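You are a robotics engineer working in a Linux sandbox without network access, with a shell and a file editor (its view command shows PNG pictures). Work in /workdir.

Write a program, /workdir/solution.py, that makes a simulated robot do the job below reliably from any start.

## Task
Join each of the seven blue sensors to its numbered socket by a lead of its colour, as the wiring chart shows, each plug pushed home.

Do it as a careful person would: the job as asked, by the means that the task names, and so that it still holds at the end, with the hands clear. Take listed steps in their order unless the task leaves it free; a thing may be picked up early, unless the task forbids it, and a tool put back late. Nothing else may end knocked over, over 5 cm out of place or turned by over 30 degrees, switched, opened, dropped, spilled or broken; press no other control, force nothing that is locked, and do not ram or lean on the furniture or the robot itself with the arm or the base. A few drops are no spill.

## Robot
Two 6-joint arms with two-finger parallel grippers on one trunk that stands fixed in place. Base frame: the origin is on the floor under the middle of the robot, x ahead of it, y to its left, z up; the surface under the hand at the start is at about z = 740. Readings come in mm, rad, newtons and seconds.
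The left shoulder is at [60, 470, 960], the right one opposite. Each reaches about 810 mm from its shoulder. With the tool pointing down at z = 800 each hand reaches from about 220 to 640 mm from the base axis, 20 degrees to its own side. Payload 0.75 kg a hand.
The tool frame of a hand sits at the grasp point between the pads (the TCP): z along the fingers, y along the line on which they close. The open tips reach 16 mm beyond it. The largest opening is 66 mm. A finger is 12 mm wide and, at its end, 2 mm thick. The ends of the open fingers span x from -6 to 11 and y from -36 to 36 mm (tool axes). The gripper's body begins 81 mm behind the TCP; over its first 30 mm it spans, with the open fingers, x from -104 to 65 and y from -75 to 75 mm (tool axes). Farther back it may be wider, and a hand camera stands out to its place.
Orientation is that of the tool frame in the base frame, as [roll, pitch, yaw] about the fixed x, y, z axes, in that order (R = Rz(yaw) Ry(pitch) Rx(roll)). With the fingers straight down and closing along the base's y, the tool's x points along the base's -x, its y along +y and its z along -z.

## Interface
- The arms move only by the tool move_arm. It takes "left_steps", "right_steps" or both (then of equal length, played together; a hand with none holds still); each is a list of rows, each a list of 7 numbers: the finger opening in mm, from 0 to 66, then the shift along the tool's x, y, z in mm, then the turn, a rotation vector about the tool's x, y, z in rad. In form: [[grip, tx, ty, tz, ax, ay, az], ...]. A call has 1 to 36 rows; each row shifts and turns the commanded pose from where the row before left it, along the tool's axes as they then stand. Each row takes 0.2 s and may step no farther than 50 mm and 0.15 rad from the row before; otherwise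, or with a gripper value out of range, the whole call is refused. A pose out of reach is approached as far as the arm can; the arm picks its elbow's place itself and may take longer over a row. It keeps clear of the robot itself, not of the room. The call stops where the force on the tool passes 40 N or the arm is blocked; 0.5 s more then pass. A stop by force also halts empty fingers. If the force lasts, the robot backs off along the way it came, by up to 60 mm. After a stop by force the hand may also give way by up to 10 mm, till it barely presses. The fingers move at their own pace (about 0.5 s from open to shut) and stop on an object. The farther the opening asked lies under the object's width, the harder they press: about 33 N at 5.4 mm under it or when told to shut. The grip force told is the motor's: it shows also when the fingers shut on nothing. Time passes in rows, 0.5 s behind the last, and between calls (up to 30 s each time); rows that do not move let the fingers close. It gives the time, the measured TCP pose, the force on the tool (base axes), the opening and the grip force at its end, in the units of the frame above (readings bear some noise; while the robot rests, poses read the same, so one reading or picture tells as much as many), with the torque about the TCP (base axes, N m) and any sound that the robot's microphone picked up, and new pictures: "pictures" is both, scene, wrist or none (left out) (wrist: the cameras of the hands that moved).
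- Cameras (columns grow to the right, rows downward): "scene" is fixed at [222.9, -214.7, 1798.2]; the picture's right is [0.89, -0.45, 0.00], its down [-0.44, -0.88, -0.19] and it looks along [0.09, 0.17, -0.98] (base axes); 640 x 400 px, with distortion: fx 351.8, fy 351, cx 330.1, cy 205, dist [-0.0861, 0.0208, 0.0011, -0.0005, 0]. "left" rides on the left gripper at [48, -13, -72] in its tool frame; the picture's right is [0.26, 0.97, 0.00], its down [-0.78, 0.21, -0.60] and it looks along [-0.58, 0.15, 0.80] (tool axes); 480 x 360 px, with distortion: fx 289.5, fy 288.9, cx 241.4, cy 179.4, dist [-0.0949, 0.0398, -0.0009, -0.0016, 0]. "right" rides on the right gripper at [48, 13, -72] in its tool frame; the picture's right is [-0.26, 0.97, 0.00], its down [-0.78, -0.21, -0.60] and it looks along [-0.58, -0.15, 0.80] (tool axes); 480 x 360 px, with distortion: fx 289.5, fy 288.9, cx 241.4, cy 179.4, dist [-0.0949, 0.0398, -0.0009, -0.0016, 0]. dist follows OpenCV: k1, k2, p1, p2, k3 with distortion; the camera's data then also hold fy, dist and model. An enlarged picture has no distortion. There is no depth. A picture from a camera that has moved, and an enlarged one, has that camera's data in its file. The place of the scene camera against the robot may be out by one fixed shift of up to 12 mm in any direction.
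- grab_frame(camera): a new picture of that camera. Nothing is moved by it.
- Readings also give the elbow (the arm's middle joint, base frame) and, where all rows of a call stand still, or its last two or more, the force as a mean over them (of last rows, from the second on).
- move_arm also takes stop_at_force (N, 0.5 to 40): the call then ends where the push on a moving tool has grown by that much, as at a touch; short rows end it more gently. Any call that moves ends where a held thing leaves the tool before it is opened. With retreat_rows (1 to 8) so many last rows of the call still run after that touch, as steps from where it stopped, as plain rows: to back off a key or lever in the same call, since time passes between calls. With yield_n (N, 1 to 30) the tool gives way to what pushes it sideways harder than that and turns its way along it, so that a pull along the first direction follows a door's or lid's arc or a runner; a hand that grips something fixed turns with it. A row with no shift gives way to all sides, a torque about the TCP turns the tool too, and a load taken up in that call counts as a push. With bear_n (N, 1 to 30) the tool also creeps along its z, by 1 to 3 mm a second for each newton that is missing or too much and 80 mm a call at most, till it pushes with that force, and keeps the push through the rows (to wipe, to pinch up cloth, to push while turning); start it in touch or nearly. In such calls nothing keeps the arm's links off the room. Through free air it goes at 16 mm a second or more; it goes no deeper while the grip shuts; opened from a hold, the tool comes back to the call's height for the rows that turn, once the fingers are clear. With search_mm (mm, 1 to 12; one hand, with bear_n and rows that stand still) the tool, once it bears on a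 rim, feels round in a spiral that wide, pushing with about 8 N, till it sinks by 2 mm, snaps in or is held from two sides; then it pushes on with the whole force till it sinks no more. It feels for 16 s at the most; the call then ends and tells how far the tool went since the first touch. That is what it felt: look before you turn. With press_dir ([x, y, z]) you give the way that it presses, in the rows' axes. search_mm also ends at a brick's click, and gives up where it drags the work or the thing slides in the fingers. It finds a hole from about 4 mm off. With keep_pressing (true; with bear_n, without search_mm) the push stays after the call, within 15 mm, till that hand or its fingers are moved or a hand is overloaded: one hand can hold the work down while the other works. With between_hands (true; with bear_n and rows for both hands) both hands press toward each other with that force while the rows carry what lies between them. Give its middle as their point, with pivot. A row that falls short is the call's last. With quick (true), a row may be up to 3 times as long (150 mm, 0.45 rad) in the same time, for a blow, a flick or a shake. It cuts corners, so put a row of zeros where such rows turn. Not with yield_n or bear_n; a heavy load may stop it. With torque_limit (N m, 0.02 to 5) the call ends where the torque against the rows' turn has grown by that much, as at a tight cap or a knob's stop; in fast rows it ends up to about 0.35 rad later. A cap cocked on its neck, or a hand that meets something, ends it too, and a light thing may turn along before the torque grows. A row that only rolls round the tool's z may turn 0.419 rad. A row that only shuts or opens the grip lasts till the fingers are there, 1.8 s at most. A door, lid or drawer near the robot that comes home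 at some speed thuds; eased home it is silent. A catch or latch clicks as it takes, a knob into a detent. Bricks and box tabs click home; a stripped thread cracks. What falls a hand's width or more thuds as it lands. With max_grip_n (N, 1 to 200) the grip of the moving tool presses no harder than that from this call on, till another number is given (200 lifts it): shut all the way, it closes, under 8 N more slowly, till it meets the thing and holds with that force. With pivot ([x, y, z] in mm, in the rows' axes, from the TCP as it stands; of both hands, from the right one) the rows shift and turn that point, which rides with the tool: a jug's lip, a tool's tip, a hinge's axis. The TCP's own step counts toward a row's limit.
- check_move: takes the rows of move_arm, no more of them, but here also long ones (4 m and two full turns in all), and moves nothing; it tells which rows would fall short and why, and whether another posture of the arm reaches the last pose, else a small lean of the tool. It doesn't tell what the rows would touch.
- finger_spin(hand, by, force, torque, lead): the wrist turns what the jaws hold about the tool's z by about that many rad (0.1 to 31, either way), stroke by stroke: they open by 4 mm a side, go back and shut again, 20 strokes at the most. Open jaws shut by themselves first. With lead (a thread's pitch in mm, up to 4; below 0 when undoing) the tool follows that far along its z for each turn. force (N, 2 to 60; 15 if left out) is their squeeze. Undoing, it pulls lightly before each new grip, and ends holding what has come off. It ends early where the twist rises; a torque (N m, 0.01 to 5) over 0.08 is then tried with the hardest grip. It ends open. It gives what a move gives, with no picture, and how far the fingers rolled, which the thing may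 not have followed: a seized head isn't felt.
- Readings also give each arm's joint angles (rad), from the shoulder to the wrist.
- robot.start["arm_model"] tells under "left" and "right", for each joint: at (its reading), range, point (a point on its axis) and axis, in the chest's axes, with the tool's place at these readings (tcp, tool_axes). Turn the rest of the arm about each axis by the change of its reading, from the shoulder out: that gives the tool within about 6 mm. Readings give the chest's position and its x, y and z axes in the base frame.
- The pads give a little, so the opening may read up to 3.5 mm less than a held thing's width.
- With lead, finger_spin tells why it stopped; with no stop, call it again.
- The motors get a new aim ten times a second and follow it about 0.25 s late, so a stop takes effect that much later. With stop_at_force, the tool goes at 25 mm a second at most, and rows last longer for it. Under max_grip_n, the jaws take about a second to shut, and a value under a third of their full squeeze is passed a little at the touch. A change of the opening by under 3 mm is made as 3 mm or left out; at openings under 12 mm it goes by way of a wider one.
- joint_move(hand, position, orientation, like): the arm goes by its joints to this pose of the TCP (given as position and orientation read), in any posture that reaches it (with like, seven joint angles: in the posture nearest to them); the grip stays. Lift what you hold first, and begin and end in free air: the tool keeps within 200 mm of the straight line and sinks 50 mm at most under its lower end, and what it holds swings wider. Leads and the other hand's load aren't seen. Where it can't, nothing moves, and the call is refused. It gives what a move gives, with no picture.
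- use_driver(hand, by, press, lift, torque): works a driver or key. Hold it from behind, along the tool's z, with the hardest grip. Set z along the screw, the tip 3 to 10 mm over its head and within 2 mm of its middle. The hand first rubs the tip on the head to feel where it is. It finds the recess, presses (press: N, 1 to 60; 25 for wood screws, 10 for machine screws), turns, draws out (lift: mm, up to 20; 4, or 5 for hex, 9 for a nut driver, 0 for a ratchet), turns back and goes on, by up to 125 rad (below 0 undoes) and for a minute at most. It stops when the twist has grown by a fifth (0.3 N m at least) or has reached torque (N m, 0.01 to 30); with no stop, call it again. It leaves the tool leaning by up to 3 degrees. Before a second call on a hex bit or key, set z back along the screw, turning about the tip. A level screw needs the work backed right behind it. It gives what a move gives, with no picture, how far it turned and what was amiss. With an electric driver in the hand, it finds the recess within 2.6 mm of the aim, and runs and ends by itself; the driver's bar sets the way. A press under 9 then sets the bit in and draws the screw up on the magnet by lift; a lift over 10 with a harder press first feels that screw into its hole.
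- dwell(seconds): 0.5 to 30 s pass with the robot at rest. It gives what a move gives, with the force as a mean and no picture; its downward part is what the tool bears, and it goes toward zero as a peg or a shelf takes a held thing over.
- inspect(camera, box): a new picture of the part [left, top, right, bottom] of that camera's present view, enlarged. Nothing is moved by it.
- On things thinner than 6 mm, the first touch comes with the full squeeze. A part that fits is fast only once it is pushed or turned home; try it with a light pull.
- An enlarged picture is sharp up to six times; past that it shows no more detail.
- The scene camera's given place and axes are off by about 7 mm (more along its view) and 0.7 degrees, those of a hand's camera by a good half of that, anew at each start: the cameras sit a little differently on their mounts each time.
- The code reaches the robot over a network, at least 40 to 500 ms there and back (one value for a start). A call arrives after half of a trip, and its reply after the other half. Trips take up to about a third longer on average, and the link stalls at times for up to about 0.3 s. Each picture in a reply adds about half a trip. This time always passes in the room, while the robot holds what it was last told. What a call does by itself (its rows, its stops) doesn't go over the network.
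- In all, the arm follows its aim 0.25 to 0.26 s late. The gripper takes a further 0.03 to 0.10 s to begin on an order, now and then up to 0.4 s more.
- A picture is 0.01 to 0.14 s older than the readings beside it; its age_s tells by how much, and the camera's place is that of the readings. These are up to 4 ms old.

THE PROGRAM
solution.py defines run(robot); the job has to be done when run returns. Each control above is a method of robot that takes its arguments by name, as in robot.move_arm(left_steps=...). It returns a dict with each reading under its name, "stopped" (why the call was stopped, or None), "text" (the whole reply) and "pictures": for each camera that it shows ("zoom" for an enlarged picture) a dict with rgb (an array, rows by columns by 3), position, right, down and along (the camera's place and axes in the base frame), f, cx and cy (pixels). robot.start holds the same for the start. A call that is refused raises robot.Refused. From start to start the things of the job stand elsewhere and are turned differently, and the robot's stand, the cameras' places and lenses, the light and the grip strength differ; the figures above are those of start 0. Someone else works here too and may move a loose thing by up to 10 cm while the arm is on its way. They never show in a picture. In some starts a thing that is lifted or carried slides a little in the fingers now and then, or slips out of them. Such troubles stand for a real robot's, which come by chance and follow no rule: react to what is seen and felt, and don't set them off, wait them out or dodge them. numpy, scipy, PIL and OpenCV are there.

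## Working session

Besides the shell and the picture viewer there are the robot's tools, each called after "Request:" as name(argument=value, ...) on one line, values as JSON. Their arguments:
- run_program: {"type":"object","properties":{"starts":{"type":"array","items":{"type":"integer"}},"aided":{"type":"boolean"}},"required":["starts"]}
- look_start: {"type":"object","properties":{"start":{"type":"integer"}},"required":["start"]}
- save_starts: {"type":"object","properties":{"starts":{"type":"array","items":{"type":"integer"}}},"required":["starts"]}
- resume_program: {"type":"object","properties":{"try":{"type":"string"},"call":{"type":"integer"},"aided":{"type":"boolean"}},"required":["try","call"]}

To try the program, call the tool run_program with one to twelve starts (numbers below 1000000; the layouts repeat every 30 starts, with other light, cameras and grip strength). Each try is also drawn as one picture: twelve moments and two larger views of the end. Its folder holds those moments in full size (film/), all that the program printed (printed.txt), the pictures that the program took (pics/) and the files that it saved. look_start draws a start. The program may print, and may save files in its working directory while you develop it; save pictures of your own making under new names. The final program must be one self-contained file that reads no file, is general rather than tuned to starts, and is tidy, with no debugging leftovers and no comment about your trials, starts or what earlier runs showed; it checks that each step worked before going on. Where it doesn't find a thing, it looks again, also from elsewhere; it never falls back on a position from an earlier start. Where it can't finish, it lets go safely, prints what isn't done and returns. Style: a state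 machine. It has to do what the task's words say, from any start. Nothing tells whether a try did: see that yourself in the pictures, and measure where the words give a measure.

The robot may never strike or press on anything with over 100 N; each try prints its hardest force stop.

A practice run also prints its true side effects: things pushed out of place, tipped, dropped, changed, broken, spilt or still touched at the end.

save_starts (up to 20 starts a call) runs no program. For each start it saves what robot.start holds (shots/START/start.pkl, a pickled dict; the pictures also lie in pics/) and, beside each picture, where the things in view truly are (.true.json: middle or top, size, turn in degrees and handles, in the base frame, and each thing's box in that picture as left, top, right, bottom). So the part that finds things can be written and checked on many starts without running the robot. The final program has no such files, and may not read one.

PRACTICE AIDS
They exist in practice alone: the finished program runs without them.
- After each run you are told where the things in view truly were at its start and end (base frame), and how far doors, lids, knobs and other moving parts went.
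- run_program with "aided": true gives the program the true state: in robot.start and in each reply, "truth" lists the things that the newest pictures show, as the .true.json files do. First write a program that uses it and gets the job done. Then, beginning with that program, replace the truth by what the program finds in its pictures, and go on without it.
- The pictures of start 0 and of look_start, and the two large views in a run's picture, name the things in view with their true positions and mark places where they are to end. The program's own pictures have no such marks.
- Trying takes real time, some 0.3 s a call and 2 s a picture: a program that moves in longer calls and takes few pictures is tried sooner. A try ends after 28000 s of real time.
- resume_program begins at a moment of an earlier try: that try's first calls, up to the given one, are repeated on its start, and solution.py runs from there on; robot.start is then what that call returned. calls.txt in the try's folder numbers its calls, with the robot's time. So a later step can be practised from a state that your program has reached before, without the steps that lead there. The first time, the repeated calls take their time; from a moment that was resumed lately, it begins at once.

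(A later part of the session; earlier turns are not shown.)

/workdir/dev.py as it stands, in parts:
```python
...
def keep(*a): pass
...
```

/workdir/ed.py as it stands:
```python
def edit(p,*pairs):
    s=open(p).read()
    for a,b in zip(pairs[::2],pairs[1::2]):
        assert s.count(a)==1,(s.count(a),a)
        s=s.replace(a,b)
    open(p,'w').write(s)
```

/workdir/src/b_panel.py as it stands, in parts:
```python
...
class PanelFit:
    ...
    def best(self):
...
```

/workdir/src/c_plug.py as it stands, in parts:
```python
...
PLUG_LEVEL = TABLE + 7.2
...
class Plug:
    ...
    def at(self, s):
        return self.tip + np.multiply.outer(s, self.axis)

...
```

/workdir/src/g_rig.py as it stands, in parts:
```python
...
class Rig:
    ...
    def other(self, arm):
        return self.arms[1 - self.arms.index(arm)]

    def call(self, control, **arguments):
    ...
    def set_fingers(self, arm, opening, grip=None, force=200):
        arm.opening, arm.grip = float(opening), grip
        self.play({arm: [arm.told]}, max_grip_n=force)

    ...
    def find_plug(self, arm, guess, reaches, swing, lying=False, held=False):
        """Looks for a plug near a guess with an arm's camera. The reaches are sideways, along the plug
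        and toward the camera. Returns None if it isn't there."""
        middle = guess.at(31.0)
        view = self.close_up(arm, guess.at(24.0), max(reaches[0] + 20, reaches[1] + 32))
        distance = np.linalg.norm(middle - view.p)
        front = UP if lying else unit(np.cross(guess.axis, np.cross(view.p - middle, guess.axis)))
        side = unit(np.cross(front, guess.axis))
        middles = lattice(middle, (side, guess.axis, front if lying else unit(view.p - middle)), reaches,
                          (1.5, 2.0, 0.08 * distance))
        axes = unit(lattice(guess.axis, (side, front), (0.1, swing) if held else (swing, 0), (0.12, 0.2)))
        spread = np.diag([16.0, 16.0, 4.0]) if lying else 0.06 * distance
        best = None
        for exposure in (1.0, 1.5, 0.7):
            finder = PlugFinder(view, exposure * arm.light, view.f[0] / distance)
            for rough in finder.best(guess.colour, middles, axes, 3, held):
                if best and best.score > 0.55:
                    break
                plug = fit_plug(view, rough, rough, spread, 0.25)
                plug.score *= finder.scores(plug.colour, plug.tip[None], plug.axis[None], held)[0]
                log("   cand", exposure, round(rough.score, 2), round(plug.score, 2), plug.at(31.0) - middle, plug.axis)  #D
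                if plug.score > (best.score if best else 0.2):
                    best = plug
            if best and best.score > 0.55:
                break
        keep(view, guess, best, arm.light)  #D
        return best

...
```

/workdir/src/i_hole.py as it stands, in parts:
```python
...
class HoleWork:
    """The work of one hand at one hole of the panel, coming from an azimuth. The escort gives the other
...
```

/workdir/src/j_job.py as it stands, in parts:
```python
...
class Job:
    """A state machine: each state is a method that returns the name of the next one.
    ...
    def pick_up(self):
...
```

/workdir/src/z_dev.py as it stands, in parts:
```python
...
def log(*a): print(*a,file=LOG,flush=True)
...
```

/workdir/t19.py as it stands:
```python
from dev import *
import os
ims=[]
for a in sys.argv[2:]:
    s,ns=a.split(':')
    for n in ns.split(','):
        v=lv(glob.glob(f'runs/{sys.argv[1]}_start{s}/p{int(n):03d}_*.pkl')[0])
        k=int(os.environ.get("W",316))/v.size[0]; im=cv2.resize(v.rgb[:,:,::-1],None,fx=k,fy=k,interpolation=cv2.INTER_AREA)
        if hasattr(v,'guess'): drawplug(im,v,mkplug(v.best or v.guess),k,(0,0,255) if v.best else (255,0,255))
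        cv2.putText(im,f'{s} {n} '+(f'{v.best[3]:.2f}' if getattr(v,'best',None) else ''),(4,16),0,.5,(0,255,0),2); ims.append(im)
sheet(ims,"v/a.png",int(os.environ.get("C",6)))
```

Request:
run_program(starts=[200,201,202,203,204,205,206,207,208,209,210,211])

```text
start 200: the program ran to its end; ended at 1561 s after 772 calls; force stops 0; side effects: none; picture: runs/059_start200/film.png
truly, at the start (base frame, mm): yellow sensor lead middle [390.0, 314.0, 743.0]; yellow plug middle [334.0, 212.0, 747.0], turned -20.0 degrees; yellow plug middle [372.0, 199.0, 747.0], turned 162.0 degrees; yellow sensor lead middle [319.0, -275.0, 743.0]; yellow plug middle [348.0, -163.0, 747.0], turned -25.0 degrees; yellow plug middle [385.0, -179.0, 747.0], turned -24.0 degrees; orange sensor lead middle [461.0, 331.0, 743.0]; orange plug middle [424.0, 222.0, 747.0], turned -10.0 degrees; orange plug middle [464.0, 216.0, 747.0], turned 172.0 degrees; black sensor lead middle [493.0, -380.0, 743.0]; black plug middle [431.0, -280.0, 747.0], turned -159.0 degrees; black plug middle [469.0, -267.0, 747.0], turned 22.0 degrees; orange sensor lead middle [524.0, 286.0, 743.0]; orange plug middle [508.0, 172.0, 747.0], turned 1.0 degrees; orange plug middle [549.0, 173.0, 747.0], turned -177.0 degrees; black sensor lead middle [669.0, 320.0, 743.0]
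truly, at the end (base frame, mm): yellow sensor lead middle [524.0, -165.0, 912.0]; yellow plug middle [585.0, -182.0, 811.0], turned -47.0 degrees; yellow plug middle [469.0, -138.0, 797.0], turned -104.0 degrees; yellow sensor lead middle [529.0, 36.0, 911.0]; yellow plug middle [585.0, 82.0, 811.0], turned 51.0 degrees; yellow plug middle [469.0, -6.0, 797.0], turned 105.0 degrees; orange sensor lead middle [532.0, -146.0, 911.0]; orange plug middle [469.0, -182.0, 797.0], turned 77.0 degrees; orange plug middle [585.0, -94.0, 811.0], turned 133.0 degrees; black sensor lead middle [502.0, -45.0, 844.0]; black plug middle [469.0, 38.0, 797.0], turned -92.0 degrees; black plug middle [585.0, -50.0, 811.0], turned 87.0 degrees; orange sensor lead middle [534.0, -63.0, 910.0]; orange plug middle [469.0, -94.0, 797.0], turned 77.0 degrees; orange plug middle [585.0, -7.0, 811.0], turned 125.0 degrees; black sensor lead middle [541.0, -71.0, 904.0]
done [2, 1, 3, 4, 0, 5, 6] t1561#772 1561

start 201: the program ran to its end; ended at 1487 s after 784 calls; force stops 0; side effects: none; picture: runs/059_start201/film.png
truly, at the start (base frame, mm): yellow sensor lead middle [273.0, 403.0, 744.0]; yellow plug middle [213.0, 306.0, 747.0], turned -18.0 degrees; yellow plug middle [260.0, 284.0, 748.0], turned 35.0 degrees; yellow sensor lead middle [321.0, -313.0, 743.0]; yellow plug middle [274.0, -207.0, 747.0], turned -167.0 degrees; yellow plug middle [313.0, -197.0, 747.0], turned 15.0 degrees; orange sensor lead middle [280.0, 276.0, 745.0]; orange plug middle [231.0, 176.0, 747.0], turned 16.0 degrees; orange plug middle [268.0, 192.0, 747.0], turned -156.0 degrees; black sensor lead middle [395.0, -312.0, 743.0]; black plug middle [391.0, -196.0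, 747.0], turned 172.0 degrees; black plug middle [430.0, -201.0, 747.0], turned -7.0 degrees; orange sensor lead middle [323.0, 375.0, 745.0]; orange plug middle [361.0, 271.0, 747.0], turned 33.0 degrees; orange plug middle [402.0, 284.0, 747.0], turned 35.0 degrees; black sensor lead middle [426.0, 382.0, 743.0]
truly, at the end (base frame, mm): yellow sensor lead middle [457.0, 93.0, 877.0]; yellow plug middle [485.0, 182.0, 811.0], turned -72.0 degrees; yellow plug middle [369.0, 94.0, 797.0], turned -71.0 degrees; yellow sensor lead middle [442.0, -18.0, 897.0]; yellow plug middle [485.0, -82.0, 811.0], turned 100.0 degrees; yellow plug middle [369.0, -38.0, 797.0], turned 72.0 degrees; orange sensor lead middle [442.0, -16.0, 894.0]; orange plug middle [369.0, -82.0, 797.0], turned 88.0 degrees; orange plug middle [485.0, 6.0, 811.0], turned 156.0 degrees; black sensor lead middle [429.0, 98.0, 912.0]; black plug middle [485.0, 50.0, 811.0], turned 24.0 degrees; black plug middle [369.0, 138.0, 797.0], turned 107.0 degrees; orange sensor lead middle [444.0, 20.0, 899.0]; orange plug middle [370.0, 6.0, 797.0], turned 101.0 degrees; orange plug middle [485.0, 94.0, 811.0], turned -99.0 degrees; black sensor lead middle [437.0, 23.0, 907.0]
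pick_up: the right hand doesn't hold the lead
done [3, 2, 1, 0, 4, 5, 6] t1487#784 1561

start 202: the program ran to its end; ended at 1334 s after 790 calls; force stops 0; side effects: none; picture: runs/059_start202/film.png
truly, at the start (base frame, mm): yellow sensor lead middle [279.0, 217.0, 743.0]; yellow plug middle [275.0, 101.0, 747.0], turned 7.0 degrees; yellow plug middle [315.0, 107.0, 747.0], turned -171.0 degrees; yellow sensor lead middle [386.0, -379.0, 743.0]; yellow plug middle [312.0, -289.0, 747.0], turned -155.0 degrees; yellow plug middle [349.0, -269.0, 747.0], turned 33.0 degrees; orange sensor lead middle [413.0, 301.0, 744.0]; orange plug middle [366.0, 191.0, 747.0], turned -15.0 degrees; orange plug middle [395.0, 194.0, 747.0], turned -25.0 degrees; black sensor lead middle [399.0, -441.0, 746.0]; black plug middle [418.0, -325.0, 747.0], turned 163.0 degrees; black plug middle [459.0, -342.0, 748.0], turned -180.0 degrees; orange sensor lead middle [458.0, 255.0, 744.0]; orange plug middle [443.0, 147.0, 747.0], turned -173.0 degrees; orange plug middle [483.0, 136.0, 747.0], turned -174.0 degrees; black sensor lead middle [571.0, 280.0, 743.0]
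truly, at the end (base frame, mm): yellow sensor lead middle [449.0, 17.0, 884.0]; yellow plug middle [420.0, -56.0, 797.0], turned 91.0 degrees; yellow plug middle [535.0, 32.0, 811.0], turned -84.0 degrees; yellow sensor lead middle [482.0, -181.0, 906.0]; yellow plug middle [419.0, -188.0, 797.0], turned -113.0 degrees; yellow plug middle [535.0, -232.0, 811.0], turned 89.0 degrees; orange sensor lead middle [483.0, -111.0, 910.0]; orange plug middle [419.0, -144.0, 797.0], turned 99.0 degrees; orange plug middle [535.0, -57.0, 811.0], turned 129.0 degrees; black sensor lead middle [481.0, -133.0, 909.0]; black plug middle [420.0, -100.0, 797.0], turned -100.0 degrees; black plug middle [535.0, -188.0, 811.0], turned 70.0 degrees; orange sensor lead middle [475.0, -195.0, 911.0]; orange plug middle [535.0, -144.0, 811.0], turned -45.0 degrees; orange plug middle [419.0, -232.0, 797.0], turned -105.0 degrees; black sensor lead middle [490.0, -37.0, 906.0]
done [2, 1, 3, 0, 4, 5, 6] t1334#790 1393

start 203: the program ran to its end; ended at 1348 s after 791 calls; force stops 0; side effects: none; picture: runs/059_start203/film.png
truly, at the start (base frame, mm): yellow sensor lead middle [321.0, 347.0, 743.0]; yellow plug middle [293.0, 233.0, 747.0], turned -7.0 degrees; yellow plug middle [333.0, 233.0, 747.0], turned -10.0 degrees; yellow sensor lead middle [317.0, -313.0, 743.0]; yellow plug middle [276.0, -204.0, 747.0], turned -170.0 degrees; yellow plug middle [315.0, -197.0, 747.0], turned 12.0 degrees; orange sensor lead middle [420.0, 370.0, 743.0]; orange plug middle [388.0, 262.0, 747.0], turned -6.0 degrees; orange plug middle [418.0, 252.0, 747.0], turned 174.0 degrees; black sensor lead middle [470.0, -383.0, 743.0]; black plug middle [423.0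, -277.0, 747.0], turned -166.0 degrees; black plug middle [461.0, -267.0, 747.0], turned 15.0 degrees; orange sensor lead middle [510.0, 396.0, 746.0]; orange plug middle [460.0, 293.0, 747.0], turned 159.0 degrees; orange plug middle [496.0, 280.0, 747.0], turned 162.0 degrees; black sensor lead middle [520.0, 352.0, 744.0]
truly, at the end (base frame, mm): yellow sensor lead middle [485.0, 153.0, 852.0]; yellow plug middle [419.0, 132.0, 797.0], turned 107.0 degrees; yellow plug middle [535.0, 88.0, 811.0], turned -84.0 degrees; yellow sensor lead middle [473.0, 98.0, 910.0]; yellow plug middle [535.0, 132.0, 811.0], turned 69.0 degrees; yellow plug middle [419.0, 44.0, 797.0], turned 90.0 degrees; orange sensor lead middle [465.0, 9.0, 905.0]; orange plug middle [420.0, -44.0, 797.0], turned 109.0 degrees; orange plug middle [535.0, 45.0, 811.0], turned -87.0 degrees; black sensor lead middle [474.0, 35.0, 909.0]; black plug middle [535.0, 0.0, 811.0], turned 26.0 degrees; black plug middle [420.0, 88.0, 797.0], turned 122.0 degrees; orange sensor lead middle [468.0, -83.0, 911.0]; orange plug middle [419.0, -132.0, 797.0], turned 80.0 degrees; orange plug middle [535.0, -45.0, 811.0], turned 124.0 degrees; black sensor lead middle [469.0, -43.0, 911.0]
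done [4, 3, 2, 1, 0, 5, 6] t1348#791 1443

start 204: the program ran to its end; ended at 1385 s after 777 calls; force stops 0; side effects: none; picture: runs/059_start204/film.png
truly, at the start (base frame, mm): yellow sensor lead middle [319.0, 314.0, 743.0]; yellow plug middle [290.0, 202.0, 747.0], turned -5.0 degrees; yellow plug middle [330.0, 199.0, 747.0], turned 176.0 degrees; yellow sensor lead middle [282.0, -291.0, 743.0]; yellow plug middle [290.0, -175.0, 747.0], turned 165.0 degrees; yellow plug middle [328.0, -185.0, 747.0], turned -13.0 degrees; orange sensor lead middle [380.0, 374.0, 743.0]; orange plug middle [379.0, 258.0, 747.0], turned 9.0 degrees; orange plug middle [419.0, 264.0, 747.0], turned -170.0 degrees; black sensor lead middle [377.0, -379.0, 743.0]; black plug middle [404.0, -266.0, 747.0], turned 156.0 degrees; black plug middle [441.0, -282.0, 747.0], turned -22.0 degrees; orange sensor lead middle [476.0, 344.0, 743.0]; orange plug middle [456.0, 230.0, 747.0], turned -1.0 degrees; orange plug middle [496.0, 230.0, 747.0], turned -179.0 degrees; black sensor lead middle [597.0, 354.0, 743.0]
truly, at the end (base frame, mm): yellow sensor lead middle [474.0, -118.0, 911.0]; yellow plug middle [535.0, -132.0, 811.0], turned -47.0 degrees; yellow plug middle [419.0, -88.0, 797.0], turned -103.0 degrees; yellow sensor lead middle [480.0, 90.0, 910.0]; yellow plug middle [535.0, 132.0, 811.0], turned 53.0 degrees; yellow plug middle [419.0, 44.0, 797.0], turned 103.0 degrees; orange sensor lead middle [458.0, 18.0, 899.0]; orange plug middle [420.0, -44.0, 797.0], turned 80.0 degrees; orange plug middle [535.0, 44.0, 811.0], turned -83.0 degrees; black sensor lead middle [477.0, 40.0, 911.0]; black plug middle [535.0, 0.0, 811.0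], turned 48.0 degrees; black plug middle [420.0, 88.0, 797.0], turned 91.0 degrees; orange sensor lead middle [481.0, -99.0, 911.0]; orange plug middle [419.0, -132.0, 797.0], turned 77.0 degrees; orange plug middle [535.0, -44.0, 811.0], turned 133.0 degrees; black sensor lead middle [488.0, -25.0, 906.0]
done [4, 5, 3, 2, 1, 6, 0] t1384#777 1471

start 205: the program ran to its end; ended at 1536 s after 888 calls; force stops 0; side effects: none; picture: runs/059_start205/film.png
truly, at the start (base frame, mm): yellow sensor lead middle [443.0, 122.0, 746.0]; yellow plug middle [361.0, 45.0, 747.0], turned -40.0 degrees; yellow plug middle [392.0, 19.0, 747.0], turned 141.0 degrees; yellow sensor lead middle [346.0, -370.0, 743.0]; yellow plug middle [339.0, -254.0, 747.0], turned 173.0 degrees; yellow plug middle [379.0, -259.0, 747.0], turned -6.0 degrees; orange sensor lead middle [418.0, 222.0, 743.0]; orange plug middle [417.0, 107.0, 747.0], turned 4.0 degrees; orange plug middle [456.0, 113.0, 747.0], turned -170.0 degrees; black sensor lead middle [535.0, -503.0, 743.0]; black plug middle [480.0, -401.0, 747.0], turned -162.0 degrees; black plug middle [518.0, -388.0, 747.0], turned 19.0 degrees; orange sensor lead middle [505.0, 234.0, 743.0]; orange plug middle [504.0, 119.0, 747.0], turned 5.0 degrees; orange plug middle [543.0, 125.0, 747.0], turned -170.0 degrees; black sensor lead middle [603.0, 206.0, 743.0]
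truly, at the end (base frame, mm): yellow sensor lead middle [540.0, -67.0, 909.0]; yellow plug middle [585.0, -18.0, 811.0], turned -25.0 degrees; yellow plug middle [469.0, -106.0, 797.0], turned -134.0 degrees; yellow sensor lead middle [503.0, -286.0, 898.0]; yellow plug middle [469.0, -238.0, 797.0], turned -132.0 degrees; yellow plug middle [585.0, -282.0, 811.0], turned 87.0 degrees; orange sensor lead middle [529.0, -244.0, 911.0]; orange plug middle [469.0, -282.0, 797.0], turned 73.0 degrees; orange plug middle [585.0, -194.0, 811.0], turned 130.0 degrees; black sensor lead middle [501.0, -141.0, 851.0]; black plug middle [470.0, -62.0, 797.0], turned -102.0 degrees; black plug middle [585.0, -150.0, 811.0], turned 87.0 degrees; orange sensor lead middle [532.0, -164.0, 910.0]; orange plug middle [469.0, -193.0, 797.0], turned 77.0 degrees; orange plug middle [585.0, -106.0, 811.0], turned 129.0 degrees; black sensor lead middle [528.0, -187.0, 911.0]
done [0, 1, 2, 3, 4, 5, 6] t1536#888 1518

start 206: the program ran to its end; ended at 1433 s after 742 calls; force stops 0; side effects: none; picture: runs/059_start206/film.png
truly, at the start (base frame, mm): yellow sensor lead middle [348.0, 380.0, 749.0]; yellow plug middle [277.0, 293.0, 748.0], turned -31.0 degrees; yellow plug middle [308.0, 274.0, 747.0], turned -16.0 degrees; yellow sensor lead middle [315.0, -219.0, 743.0]; yellow plug middle [303.0, -104.0, 747.0], turned 175.0 degrees; yellow plug middle [343.0, -107.0, 747.0], turned -3.0 degrees; orange sensor lead middle [400.0, 350.0, 744.0]; orange plug middle [375.0, 237.0, 747.0], turned 176.0 degrees; orange plug middle [422.0, 235.0, 747.0], turned -180.0 degrees; black sensor lead middle [460.0, -348.0, 743.0]; black plug middle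 [402.0, -247.0, 747.0], turned -161.0 degrees; black plug middle [440.0, -234.0, 747.0], turned 21.0 degrees; orange sensor lead middle [467.0, 356.0, 743.0]; orange plug middle [455.0, 238.0, 747.0], turned -2.0 degrees; orange plug middle [494.0, 246.0, 747.0], turned -176.0 degrees; black sensor lead middle [598.0, 340.0, 743.0]
truly, at the end (base frame, mm): yellow sensor lead middle [507.0, 47.0, 876.0]; yellow plug middle [419.0, 44.0, 797.0], turned 152.0 degrees; yellow plug middle [535.0, 132.0, 811.0], turned 110.0 degrees; yellow sensor lead middle [492.0, -80.0, 904.0]; yellow plug middle [535.0, -132.0, 811.0], turned 82.0 degrees; yellow plug middle [420.0, -88.0, 797.0], turned 67.0 degrees; orange sensor lead middle [479.0, -102.0, 910.0]; orange plug middle [419.0, -132.0, 797.0], turned 80.0 degrees; orange plug middle [535.0, -44.0, 811.0], turned 131.0 degrees; black sensor lead middle [491.0, 67.0, 907.0]; black plug middle [535.0, 0.0, 811.0], turned 43.0 degrees; black plug middle [419.0, 88.0, 797.0], turned 104.0 degrees; orange sensor lead middle [512.0, -34.0, 882.0]; orange plug middle [535.0, 44.0, 811.0], turned -84.0 degrees; orange plug middle [420.0, -44.0, 797.0], turned -62.0 degrees; black sensor lead middle [479.0, -41.0, 910.0]
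done [3, 2, 1, 0, 4, 5, 6] t1432#742 1454

start 207: the program ran to its end; ended at 1595 s after 828 calls; force stops 0; side effects: none; picture: runs/059_start207/film.png
truly, at the start (base frame, mm): yellow sensor lead middle [314.0, 388.0, 743.0]; yellow plug middle [273.0, 279.0, 747.0], turned -11.0 degrees; yellow plug middle [313.0, 272.0, 747.0], turned -14.0 degrees; yellow sensor lead middle [310.0, -306.0, 743.0]; yellow plug middle [272.0, -196.0, 747.0], turned -172.0 degrees; yellow plug middle [311.0, -190.0, 747.0], turned 10.0 degrees; orange sensor lead middle [291.0, 302.0, 750.0]; orange plug middle [291.0, 188.0, 747.0], turned 11.0 degrees; orange plug middle [330.0, 195.0, 747.0], turned 10.0 degrees; black sensor lead middle [446.0, -341.0, 744.0]; black plug middle [411.0, -229.0, 747.0], turned -172.0 degrees; black plug middle [442.0, -228.0, 747.0], turned -169.0 degrees; orange sensor lead middle [412.0, 392.0, 743.0]; orange plug middle [443.0, 281.0, 747.0], turned 24.0 degrees; orange plug middle [479.0, 298.0, 747.0], turned -154.0 degrees; black sensor lead middle [630.0, 324.0, 743.0]
truly, at the end (base frame, mm): yellow sensor lead middle [453.0, 105.0, 899.0]; yellow plug middle [419.0, 44.0, 797.0], turned 97.0 degrees; yellow plug middle [535.0, 132.0, 811.0], turned -101.0 degrees; yellow sensor lead middle [487.0, -64.0, 890.0]; yellow plug middle [535.0, -132.0, 811.0], turned 84.0 degrees; yellow plug middle [419.0, -88.0, 797.0], turned 45.0 degrees; orange sensor lead middle [480.0, -25.0, 907.0]; orange plug middle [420.0, -44.0, 797.0], turned 80.0 degrees; orange plug middle [535.0, 44.0, 811.0], turned -100.0 degrees; black sensor lead middle [466.0, -52.0, 875.0]; black plug middle [419.0, 0.0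, 797.0], turned -103.0 degrees; black plug middle [535.0, -88.0, 811.0], turned 74.0 degrees; orange sensor lead middle [469.0, -60.0, 898.0]; orange plug middle [419.0, -132.0, 797.0], turned 80.0 degrees; orange plug middle [535.0, -44.0, 811.0], turned 132.0 degrees; black sensor lead middle [478.0, 14.0, 899.0]
pick_up: the right hand doesn't hold the lead
pick_up: the right hand doesn't hold the lead
done [4, 5, 6, 3, 2, 1, 0] t1594#828 1550

start 208: the program ran to its end; ended at 1375 s after 811 calls; force stops 0; side effects: none; picture: runs/059_start208/film.png
truly, at the start (base frame, mm): yellow sensor lead middle [283.0, 165.0, 743.0]; yellow plug middle [277.0, 49.0, 747.0], turned 6.0 degrees; yellow plug middle [316.0, 54.0, 747.0], turned -172.0 degrees; yellow sensor lead middle [293.0, -368.0, 743.0]; yellow plug middle [274.0, -253.0, 747.0], turned 179.0 degrees; yellow plug middle [314.0, -254.0, 747.0], turned 0.0 degrees; orange sensor lead middle [383.0, 287.0, 743.0]; orange plug middle [360.0, 173.0, 747.0], turned -2.0 degrees; orange plug middle [400.0, 172.0, 747.0], turned 180.0 degrees; black sensor lead middle [472.0, -436.0, 743.0]; black plug middle [436.0, -325.0, 747.0], turned -172.0 degrees; black plug middle [475.0, -319.0, 747.0], turned 9.0 degrees; orange sensor lead middle [443.0, 237.0, 743.0]; orange plug middle [438.0, 121.0, 747.0], turned 7.0 degrees; orange plug middle [478.0, 126.0, 747.0], turned -171.0 degrees; black sensor lead middle [519.0, 271.0, 743.0]
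truly, at the end (base frame, mm): yellow sensor lead middle [493.0, -43.0, 902.0]; yellow plug middle [535.0, 31.0, 811.0], turned -50.0 degrees; yellow plug middle [419.0, -56.0, 797.0], turned -101.0 degrees; yellow sensor lead middle [495.0, -161.0, 886.0]; yellow plug middle [535.0, -232.0, 811.0], turned 74.0 degrees; yellow plug middle [419.0, -188.0, 797.0], turned 42.0 degrees; orange sensor lead middle [477.0, -192.0, 911.0]; orange plug middle [535.0, -144.0, 811.0], turned -21.0 degrees; orange plug middle [419.0, -232.0, 797.0], turned -123.0 degrees; black sensor lead middle [452.0, -180.0, 846.0]; black plug middle [419.0, -100.0, 797.0], turned -107.0 degrees; black plug middle [535.0, -188.0, 811.0], turned 75.0 degrees; orange sensor lead middle [485.0, -114.0, 908.0]; orange plug middle [535.0, -56.0, 811.0], turned -24.0 degrees; orange plug middle [419.0, -144.0, 797.0], turned -124.0 degrees; black sensor lead middle [495.0, -29.0, 898.0]
done [0, 1, 2, 3, 4, 5, 6] t1375#811 1460

start 209: the program ran to its end; ended at 1514 s after 817 calls; force stops 0; side effects: none; picture: runs/059_start209/film.png
truly, at the start (base frame, mm): yellow sensor lead middle [309.0, 271.0, 743.0]; yellow plug middle [289.0, 157.0, 747.0], turned -1.0 degrees; yellow plug middle [329.0, 157.0, 747.0], turned -179.0 degrees; yellow sensor lead middle [296.0, -341.0, 743.0]; yellow plug middle [306.0, -225.0, 747.0], turned 164.0 degrees; yellow plug middle [344.0, -235.0, 747.0], turned -14.0 degrees; orange sensor lead middle [370.0, 310.0, 743.0]; orange plug middle [372.0, 194.0, 747.0], turned 10.0 degrees; orange plug middle [411.0, 201.0, 747.0], turned -168.0 degrees; black sensor lead middle [426.0, -379.0, 743.0]; black plug middle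 [415.0, -263.0, 747.0], turned 174.0 degrees; black plug middle [455.0, -266.0, 747.0], turned -4.0 degrees; orange sensor lead middle [468.0, 301.0, 743.0]; orange plug middle [457.0, 186.0, 747.0], turned 3.0 degrees; orange plug middle [497.0, 189.0, 747.0], turned -175.0 degrees; black sensor lead middle [591.0, 310.0, 743.0]
truly, at the end (base frame, mm): yellow sensor lead middle [506.0, 4.0, 887.0]; yellow plug middle [419.0, -6.0, 797.0], turned 105.0 degrees; yellow plug middle [535.0, 83.0, 811.0], turned -71.0 degrees; yellow sensor lead middle [480.0, 71.0, 913.0]; yellow plug middle [535.0, 38.0, 811.0], turned 23.0 degrees; yellow plug middle [419.0, 82.0, 797.0], turned 120.0 degrees; orange sensor lead middle [478.0, -145.0, 911.0]; orange plug middle [535.0, -94.0, 811.0], turned -23.0 degrees; orange plug middle [419.0, -182.0, 797.0], turned -118.0 degrees; black sensor lead middle [453.0, -131.0, 850.0]; black plug middle [420.0, -50.0, 797.0], turned -91.0 degrees; black plug middle [535.0, -138.0, 811.0], turned 71.0 degrees; orange sensor lead middle [455.0, -8.0, 839.0]; orange plug middle [420.0, -94.0, 797.0], turned 97.0 degrees; orange plug middle [535.0, -6.0, 811.0], turned -83.0 degrees; black sensor lead middle [490.0, 17.0, 904.0]
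done [3, 2, 1, 0, 4, 5, 6] t1514#817 1621

start 210: the program ran to its end; ended at 1428 s after 802 calls; force stops 0; side effects: none; picture: runs/059_start210/film.png
truly, at the start (base frame, mm): yellow sensor lead middle [324.0, 121.0, 743.0]; yellow plug middle [277.0, 15.0, 747.0], turned -15.0 degrees; yellow plug middle [316.0, 6.0, 747.0], turned 167.0 degrees; yellow sensor lead middle [401.0, -426.0, 743.0]; yellow plug middle [343.0, -329.0, 747.0], turned -152.0 degrees; yellow plug middle [378.0, -310.0, 747.0], turned 28.0 degrees; orange sensor lead middle [298.0, 254.0, 743.0]; orange plug middle [273.0, 141.0, 747.0], turned -4.0 degrees; orange plug middle [313.0, 139.0, 747.0], turned 178.0 degrees; black sensor lead middle [471.0, -478.0, 743.0]; black plug middle [412.0, -378.0, 747.0], turned -160.0 degrees; black plug middle [450.0, -364.0, 747.0], turned 21.0 degrees; orange sensor lead middle [400.0, 264.0, 743.0]; orange plug middle [450.0, 159.0, 747.0], turned 35.0 degrees; orange plug middle [483.0, 183.0, 747.0], turned -143.0 degrees; black sensor lead middle [570.0, 229.0, 743.0]
truly, at the end (base frame, mm): yellow sensor lead middle [489.0, -205.0, 911.0]; yellow plug middle [419.0, -188.0, 797.0], turned 72.0 degrees; yellow plug middle [535.0, -232.0, 811.0], turned 135.0 degrees; yellow sensor lead middle [524.0, 20.0, 859.0]; yellow plug middle [535.0, -12.0, 811.0], turned 83.0 degrees; yellow plug middle [420.0, 32.0, 797.0], turned -14.0 degrees; orange sensor lead middle [496.0, -219.0, 895.0]; orange plug middle [419.0, -232.0, 797.0], turned 135.0 degrees; orange plug middle [535.0, -144.0, 811.0], turned 68.0 degrees; black sensor lead middle [509.0, -7.0, 874.0]; black plug middle [535.0, -100.0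, 811.0], turned 90.0 degrees; black plug middle [420.0, -12.0, 797.0], turned 71.0 degrees; orange sensor lead middle [485.0, -115.0, 909.0]; orange plug middle [535.0, -56.0, 811.0], turned -28.0 degrees; orange plug middle [419.0, -144.0, 797.0], turned -116.0 degrees; black sensor lead middle [491.0, -123.0, 905.0]
done [1, 2, 0, 3, 4, 5, 6] t1428#802 1532

start 211: the program ran to its end; ended at 1630 s after 818 calls; force stops 0; side effects: none; picture: runs/059_start211/film.png
truly, at the start (base frame, mm): yellow sensor lead middle [326.0, 270.0, 743.0]; yellow plug middle [331.0, 154.0, 747.0], turned 11.0 degrees; yellow plug middle [370.0, 163.0, 747.0], turned -167.0 degrees; yellow sensor lead middle [425.0, -481.0, 743.0]; yellow plug middle [383.0, -373.0, 747.0], turned -170.0 degrees; yellow plug middle [422.0, -365.0, 747.0], turned 12.0 degrees; orange sensor lead middle [449.0, 247.0, 743.0]; orange plug middle [422.0, 130.0, 747.0], turned -152.0 degrees; orange plug middle [461.0, 136.0, 747.0], turned 174.0 degrees; black sensor lead middle [513.0, -461.0, 743.0]; black plug middle [465.0, -355.0, 747.0], turned -166.0 degrees; black plug middle [504.0, -345.0, 747.0], turned 15.0 degrees; orange sensor lead middle [564.0, 286.0, 745.0]; orange plug middle [538.0, 171.0, 747.0], turned 163.0 degrees; orange plug middle [561.0, 181.0, 749.0], turned 143.0 degrees; black sensor lead middle [640.0, 269.0, 743.0]
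truly, at the end (base frame, mm): yellow sensor lead middle [531.0, -4.0, 908.0]; yellow plug middle [585.0, -12.0, 811.0], turned -57.0 degrees; yellow plug middle [470.0, 32.0, 797.0], turned -102.0 degrees; yellow sensor lead middle [502.0, -239.0, 896.0]; yellow plug middle [469.0, -188.0, 797.0], turned -114.0 degrees; yellow plug middle [585.0, -232.0, 811.0], turned 100.0 degrees; orange sensor lead middle [529.0, -101.0, 910.0]; orange plug middle [585.0, -56.0, 811.0], turned -18.0 degrees; orange plug middle [469.0, -144.0, 797.0], turned -110.0 degrees; black sensor lead middle [552.0, -10.0, 884.0]; black plug middle [585.0, -100.0, 811.0], turned 70.0 degrees; black plug middle [470.0, -12.0, 797.0], turned 78.0 degrees; orange sensor lead middle [493.0, -174.0, 843.0]; orange plug middle [469.0, -232.0, 797.0], turned -41.0 degrees; orange plug middle [585.0, -144.0, 811.0], turned -115.0 degrees; black sensor lead middle [529.0, -133.0, 909.0]
done [0, 1, 2, 3, 4, 5, 6] t1629#818 1595
```

```bash
cd /workdir; ./sm2 059; for s in 201 207; do grep -B7 -A1 SETBACK runs/059_start$s/log.txt | grep -vE "^(survey|leads)" | cut -c1-170; done; grep -h CHOSE runs/059*/log.txt | awk '{print $(NF-1)}' | sort -n | uniq -c | tr '\n' ' '
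```

```text
059/200: s2 20,20, s1 20,19, s3 19,20, s4 19,2p19, s0 19,19, s5 19,16, s6 19,20,
059/201: s3(c27) 19,19, s2(c24) 16,16, s1 
   !pick_up#253 the right hand doesn't hold the lead  s1 16,19, s0 16,16, s4(c4) 19,19, s5 19,16, s6 19,19,
059/202: s2 20,16, s1 19,19, s3 19,16, s0 16,19, s4 19,19, s5 2p19,16, s6 16,19,
059/203: s4 20,19, s3(c5) 19,16, s2(c7) 16,19, s1 16,16, s0 19,20, s5(c11) 19,19, s6 19,16,
059/204: s4 19,2p19, s5 19,19, s3 19,19, s2 16,19, s1 19,19, s6 19,16, s0 16,19,
059/205: s0 R4p20,19, s1 20,20, s2 20,19, s3 19,19, s4 19,2p19, s5 16,19, s6 19,2p20,
059/206: s3 19,19, s2 19,19, s1 19,16, s0 16,19, s4 19,16, s5 19,19, s6 19,16,
059/207: s3(c6) 
   !pick_up#45 the right hand doesn't hold the lead  s3(c6) 
   !pick_up#72 the right hand doesn't hold the lead  s4(c6) 19,2p16, s5(c6) 19,19, s6 19,16, s3 16,16, s2 16,19, s1 16,19, s0 19,19,
059/208: s0 R2p12,19, s1 19,19, s2 19,16, s3 19,19, s4 19,19, s5 19,19, s6 19,16,
059/209: s3 19,16, s2 16,20, s1 19,19, s0 19,19, s4 19,19, s5 19,16, s6 19,19,
059/210: s1 19,19, s2 16,16, s0 19,19, s3 19,16, s4 19,3p19, s5 19,16, s6 19,20,
059/211: s0 19,19, s1 19,19, s2 19,16, s3 19,16, s4(c10) 19,3p20, s5 2p19,19, s6 19,19,
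CHOSE 1 left 4.0 0.0  right 66.0 yellow [544.0 -153.4 747.2] [80.0 0.00 0.00] 22 106
== pick_up t478#253
   cand 1.0 0.75 0.7 [1.6 -7.3 -0.70] [-0.03 -1.00 0.00]
   p042
down [1.9 -0.19 5.6]
SETBACK the right hand doesn't hold the lead | l [-150.0 228.0 1084.0] 28.1 r [546.0 -227.0 760.0] 0.0
   p044
   cand 1.5 0.75 0.5 [2.3 -15.0 13.6] [0.16 -0.98 0.07]
   cand 1.5 0.21 0.14 [4.4 -12.7 -0.63] [0.09 -0.97 0.22]
   cand 1.5 0.14 0.02 [9.8 0.19 0.66] [0.38 -0.92 0.06]
   cand 0.7 0.26 0.15 [2.3 -15.0 13.6] [0.16 -0.98 0.07]
   cand 0.7 0.1 0.02 [4.3 -17.2 2.1] [0.20 -0.98 -0.08]
   p002
down [-2.2 -1.6 -1.8]
SETBACK the right hand doesn't hold the lead | l [-142.0 246.0 1088.0] 7.3 r [423.0 -288.0 767.0] 0.0
   p004
--
   cand 1.5 0.71 0.4 [2.1 -12.4 11.7] [0.22 -0.97 0.07]
   cand 1.5 0.25 0.13 [2.5 -9.9 7.4] [0.05 -0.86 0.50]
   cand 1.5 0.15 0.01 [-8.3 -3.5 0.09] [0.10 -0.99 0.00]
   cand 0.7 0.31 0.2 [2.1 -12.4 11.7] [0.22 -0.97 0.07]
   cand 0.7 0.17 0.08 [2.5 -9.9 7.4] [0.05 -0.86 0.50]
   p006
down [-0.95 -0.60 -1.28]
SETBACK the right hand doesn't hold the lead | l [-142.0 246.0 1088.0] 7.3 r [458.0 -283.0 767.0] 0.0
   p008
      1 21      48 22       4 26      28 30       5 34       1 38 
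```

```bash
cd /workdir && W=460 C=4 python3 t19.py 059 201:42,44 207:2,4,6,8 205:9,10; for s in 205 208; do awk '/== plug_sensor/{n++} n==1' runs/059_start$s/log.txt | awk '/== hand_over/{exit} 1' | grep -vE "cand|sight" | cut -c1-110 | head -50; done
```

```text
== plug_sensor t192#97
   p015
held right 13.1 [29.2 0.71 22.5] [-0.84 0.00 -0.54] 0.81
  sweep 130
   p016
   p017
   p018
held right 13.1 [29.3 0.73 22.4] [-0.85 0.00 -0.53] 0.69
  peck 7 [0.00 0.00 0.00] [-0.04 0.27 0.80]
    push 5 -0.4 [0.49 0.28] [-0.94 -0.35] 
   p020
held right 13.1 [29.4 0.73 22.2] [-0.85 0.00 -0.53] 0.7
   p021
   p022
   p023
held right 13.1 [29.4 0.71 22.1] [-0.85 0.00 -0.53] 0.71
  peck 7 [0.00 -0.25 0.00] [1.04 -0.15 0.32]
    push 5 -0.2 [1.28 0.32] [0.48 -0.09] 
   p025
held right 13.1 [29.7 0.70 21.5] [-0.86 0.00 -0.51] 0.7
   p026
   p027
   p028
held right 13.1 [29.7 0.69 21.5] [-0.86 0.00 -0.51] 0.69
  peck 7 [-0.50 -0.25 0.00] [3.0 -0.46 0.76]
    push 5 -0.4 [2.7 0.96] [0.45 0.72] 
   p030
held right 13.1 [29.7 0.72 21.4] [-0.86 0.00 -0.51] 0.82
  sweep 70
   p031
   p032
   p033
held right 13.1 [29.8 0.71 21.3] [-0.86 0.00 -0.51] 0.68
  peck 7 [-0.50 -0.25 0.00] [-0.89 1.11 -1.9]
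    push 5 4.9 [-0.36 0.50] [-0.18 -0.04] 
    push 10 5.5 [-0.03 0.54] [-0.26 -0.25] 
    push 14 6.7 [0.08 0.74] [0.02 -0.22] 
    push 17 7.0 [0.01 0.62] [-0.01 -0.11] 
    push 20 7.0 [0.21 0.49] [-0.01 0.01] 
    push 23 7.4 [0.12 0.42] [-0.30 0.17] 
shut right 13.2 [31.4 0.95 22.2] [-0.84 -0.01 -0.55]
    push 5 5.8 [-0.75 1.14] [0.17 -0.25] 
    push 10 6.2 [-0.79 1.25] [-0.09 -0.26] 
    push 14 6.4 [-0.78 1.5] [-0.09 -0.08] 
    push 17 7.2 [-0.51 1.35] [-0.11 -0.06] 
    push 20 11.2 [-0.80 0.43] [0.07 0.13] heard: snap
    push 20 11.2 [-1.00 0.14] [0.13 0.16] heard: snap
SEATED 7 right yellow [0.49 1.35 -10.7]
== plug_sensor t172#89
   p014
held right 13.0 [28.9 0.30 21.5] [-0.84 -0.01 -0.55] 0.94
  sweep 130
   p015
   p016
   p017
held right 13.0 [28.9 0.26 21.5] [-0.84 -0.01 -0.55] 0.81
  peck 7 [0.00 0.00 0.00] [-2.2 1.5 -0.62]
    push 5 0.8 [-0.46 0.79] [-0.38 -0.19] 
   p019
held right 13.0 [28.9 0.24 21.6] [-0.84 -0.01 -0.55] 0.96
  sweep 70
   p020
   p021
   p022
held right 13.0 [28.9 0.22 21.5] [-0.84 -0.01 -0.55] 0.75
  peck 7 [0.00 0.00 0.00] [0.70 -0.26 -1.7]
    push 5 3.1 [0.09 -0.25] [-0.57 0.19] 
    push 10 5.8 [0.19 -0.15] [-0.28 -0.00] 
    push 14 6.5 [0.35 -0.45] [-0.17 -0.10] 
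    push 17 7.7 [0.62 -0.44] [-0.05 -0.25] 
    push 20 7.8 [0.68 -0.32] [0.12 -0.06] 
    push 23 10.4 [0.21 -0.43] [0.09 0.28] 
shut right 13.3 [22.8 0.65 22.4] [-0.83 -0.00 -0.56]
    push 5 7.5 [0.49 0.13] [0.13 -0.08] 
    push 10 8.8 [0.45 0.19] [-0.23 -0.25] heard: snap
    push 12 8.7 [0.51 0.22] [0.08 -0.28] heard: snap
SEATED 7 right yellow [0.11 -0.38 -8.5]
```

View /workdir/v/a.png

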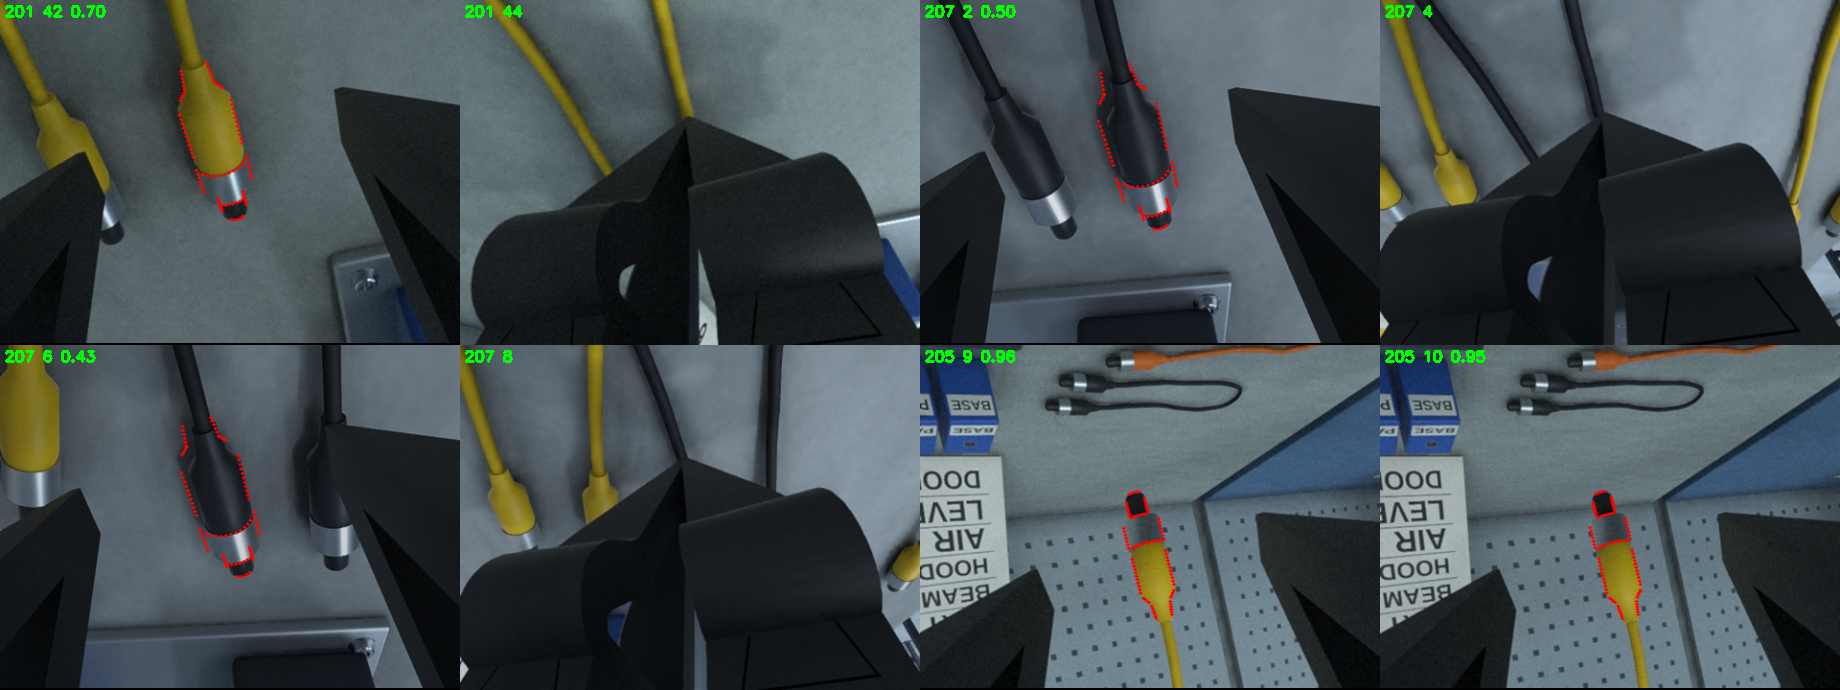

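```bash
cd /workdir && python3 - <<'E'
import glob,re,collections,numpy as np
R=[]
for f in sorted(glob.glob('runs/04[6-9]*/log.txt')+glob.glob('runs/05[89]*/log.txt')):
    L=open(f).read()
    for m in re.finditer(r'CHOSE (.*)\n== pick_up.*\n((?:   cand.*\n)+)   p\d+\ndown \[(.*)\]\n(.*)',L):
        c=[re.findall(r'-?\d+\.?\d*',l) for l in m[2].strip().split('\n')]; c=np.array(c,float); b=c[c[:,2].argmax()]
        R.append(('black' in m[1],' 66.0 ' in m[1],b[2],b[5],b[8],float(m[3].split()[2]),m[4].startswith('shut')))
R=np.array(R,float); np.set_printoptions(precision=2,suppress=True,linewidth=160)
for k in (0,1):
    for c in (0,1):
        r=R[(R[:,0]==k)&(R[:,1]==c)]; print('black',k,'cable',c,len(r),'z',np.percentile(r[:,3],[0,5,50,95,100]),'down',np.percentile(r[:,5],[0,5,50,95,100]))
print(R[(abs(R[:,3])>4.5)|(R[:,5]>3)|(R[:,6]==0)])
E
```

```text
black 0 cable 0 108 z [-3.   -2.4  -1.7  -0.33  8.5 ] down [-1.7  -1.39  0.04  2.76  7.5 ]
black 0 cable 1 160 z [-3.2  -2.3  -1.03  0.19  3.2 ] down [-2.5  -1.43  0.27  1.7  11.7 ]
black 1 cable 0 54 z [-3.9  -3.23 -2.4  -1.12 -0.87] down [-1.11 -0.82  0.38  2.94  6.5 ]
black 1 cable 1 54 z [-5.   -4.67 -3.4  -2.1  13.6 ] down [-1.8  -0.76  0.72  3.07  4.2 ]
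[[ 1.    1.    0.62 -3.4  -0.    3.2   1.  ]
 [ 0.    1.    0.39 -0.64 -0.08  0.04  0.  ]
 [ 1.    0.    0.86 -2.7  -0.01  6.5   1.  ]
 [ 1.    1.    0.67 -3.2  -0.    4.2   1.  ]
 [ 0.    0.    0.83 -2.1  -0.02  4.5   1.  ]
 [ 0.    1.    0.67 -3.2  -0.    3.2   1.  ]
 [ 0.    0.    0.77 -0.74 -0.01  7.5   1.  ]
 [ 1.    1.    0.63 -5.   -0.01  0.35  1.  ]
 [ 0.    0.    0.84  0.38 -0.12  3.8   1.  ]
 [ 0.    1.    0.65 -1.22  0.02 11.7   1.  ]
 [ 1.    1.    0.58 -4.9  -0.01  2.3   1.  ]
 [ 1.    0.    0.78 -2.5  -0.02  3.2   1.  ]
 [ 1.    1.    0.47 -4.6  -0.    2.6   1.  ]
 [ 0.    0.    0.59  8.5   0.46  4.6   1.  ]
 [ 0.    1.    0.7  -0.7   0.    5.6   0.  ]
 [ 1.    0.    0.78 -1.8  -0.02  3.3   1.  ]
 [ 1.    1.    0.65 -4.8  -0.01  2.    1.  ]
 [ 1.    1.    0.5  13.6   0.07 -1.8   0.  ]
 [ 1.    1.    0.43 11.7   0.07 -1.28  0.  ]
 [ 0.    0.    0.86 -1.8  -0.02  4.1   1.  ]
 [ 1.    1.    0.62 -3.4  -0.    3.3   1.  ]]
```

```bash
cd /workdir && python3 - <<'E'
from ed import edit
edit('src/g_rig.py','''        keep(view, guess, best, arm.light)  #D
''','''        if best and lying:  # its shadow can make a dark plug look larger, and so nearer
            sight = best.at(31.0) - view.p
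            best.tip -= sight / sight[2] * max(best.at(31.0)[2] - PLUG_LEVEL - 2 - 25 * abs(best.axis[2]), 0)
        keep(view, guess, best, arm.light)  #D
''')
E
cat > old/zz_slip.py <<'E'
def _drop(rig,arm):
    g=arm.grip; rig.set_fingers(arm,30); rig.call("dwell",seconds=1.0); G['slipped']=True; log("TEST SLIP"); rig.set_fingers(arm,0,g)
_take=Job.take
def take(self,arm,grip,guess,az,angle,reaches):
    if MODE=='hand_over' and self.half_done and not G.get('slipped'): _drop(self.rig,self.helper)
    return _take(self,arm,grip,guess,az,angle,reaches)
Job.take=take
_peck=HoleWork.peck
def peck(self,target):
    if not G.get('slipped'):
        if MODE=='socket' and self.hole<7 or MODE=='sensor' and self.hole>=7: _drop(self.rig,self.arm)
        if MODE=='helper' and self.hole>=7: _drop(self.rig,self.rig.other(self.arm))
    return _peck(self,target)
HoleWork.peck=peck
_cl=Job.choose_lead
def cl(self):
    if G.get('slipped') and not self.setbacks: return None
    return _cl(self)
Job.choose_lead=cl
E
grep -E "^== (plug_sensor|hand_over|plug_socket)" runs/059_start206/log.txt | tr '\n' ' '; (echo "MODE='hand_over'"; cat old/zz_slip.py) > src/zz_x.py
```

```text
== plug_sensor t166#76 == hand_over t208#100 == plug_socket t229#113 == plug_sensor t355#173 == hand_over t393#196 == plug_socket t415#210 == plug_sensor t548#275 == hand_over t592#299 == plug_socket t614#313 == plug_sensor t740#375 == hand_over t778#397 == plug_socket t812#416 == plug_sensor t941#478 == hand_over t986#502 == plug_socket t1008#516 == plug_sensor t1140#580 == hand_over t1185#604 == plug_socket t1209#620 == plug_sensor t1326#680 == hand_over t1365#703 == plug_socket t1387#717 
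```

```bash
cd /workdir && cat > old/zz_slip.py <<'E'
MODES=['hand_over','socket','sensor','helper','hang','socket','hand_over']
def _due(mode):
    job=G['job']; n=len(job.done)
    if 'plan' not in G:
        r=np.random.default_rng(int(abs(np.array(G['spy'].start['left_position'])@[1e3,1e2,10]))); a,b=r.choice(7,2,replace=False)
        G['plan']={int(r.integers(1,4)):MODES[a],int(r.integers(4,7)):MODES[b]}; log('PLAN',G['plan']); print('TEST',G['plan'])
    if G['plan'].get(n)==mode: del G['plan'][n]; return True
def _drop(rig,arm):
    g=arm.grip; rig.set_fingers(arm,30); rig.call("dwell",seconds=1.0); log("NOTE TEST SLIP"); rig.set_fingers(arm,0,g)
_take=Job.take
def take(self,arm,grip,guess,az,angle,reaches):
    if self.half_done and _due('hand_over'): _drop(self.rig,self.helper)
    if not self.half_done and _due('hang'): _drop(self.rig,self.keeper)
    return _take(self,arm,grip,guess,az,angle,reaches)
Job.take=take
_peck=HoleWork.peck
def peck(self,target):
    if _due('socket' if self.hole<7 else 'sensor'): _drop(self.rig,self.arm)
    if self.hole>=7 and _due('helper'): _drop(self.rig,self.rig.other(self.arm))
    return _peck(self,target)
HoleWork.peck=peck
E
cp old/zz_slip.py src/zz_x.py; ./mk 0
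```

```text
2119 solution.py
```

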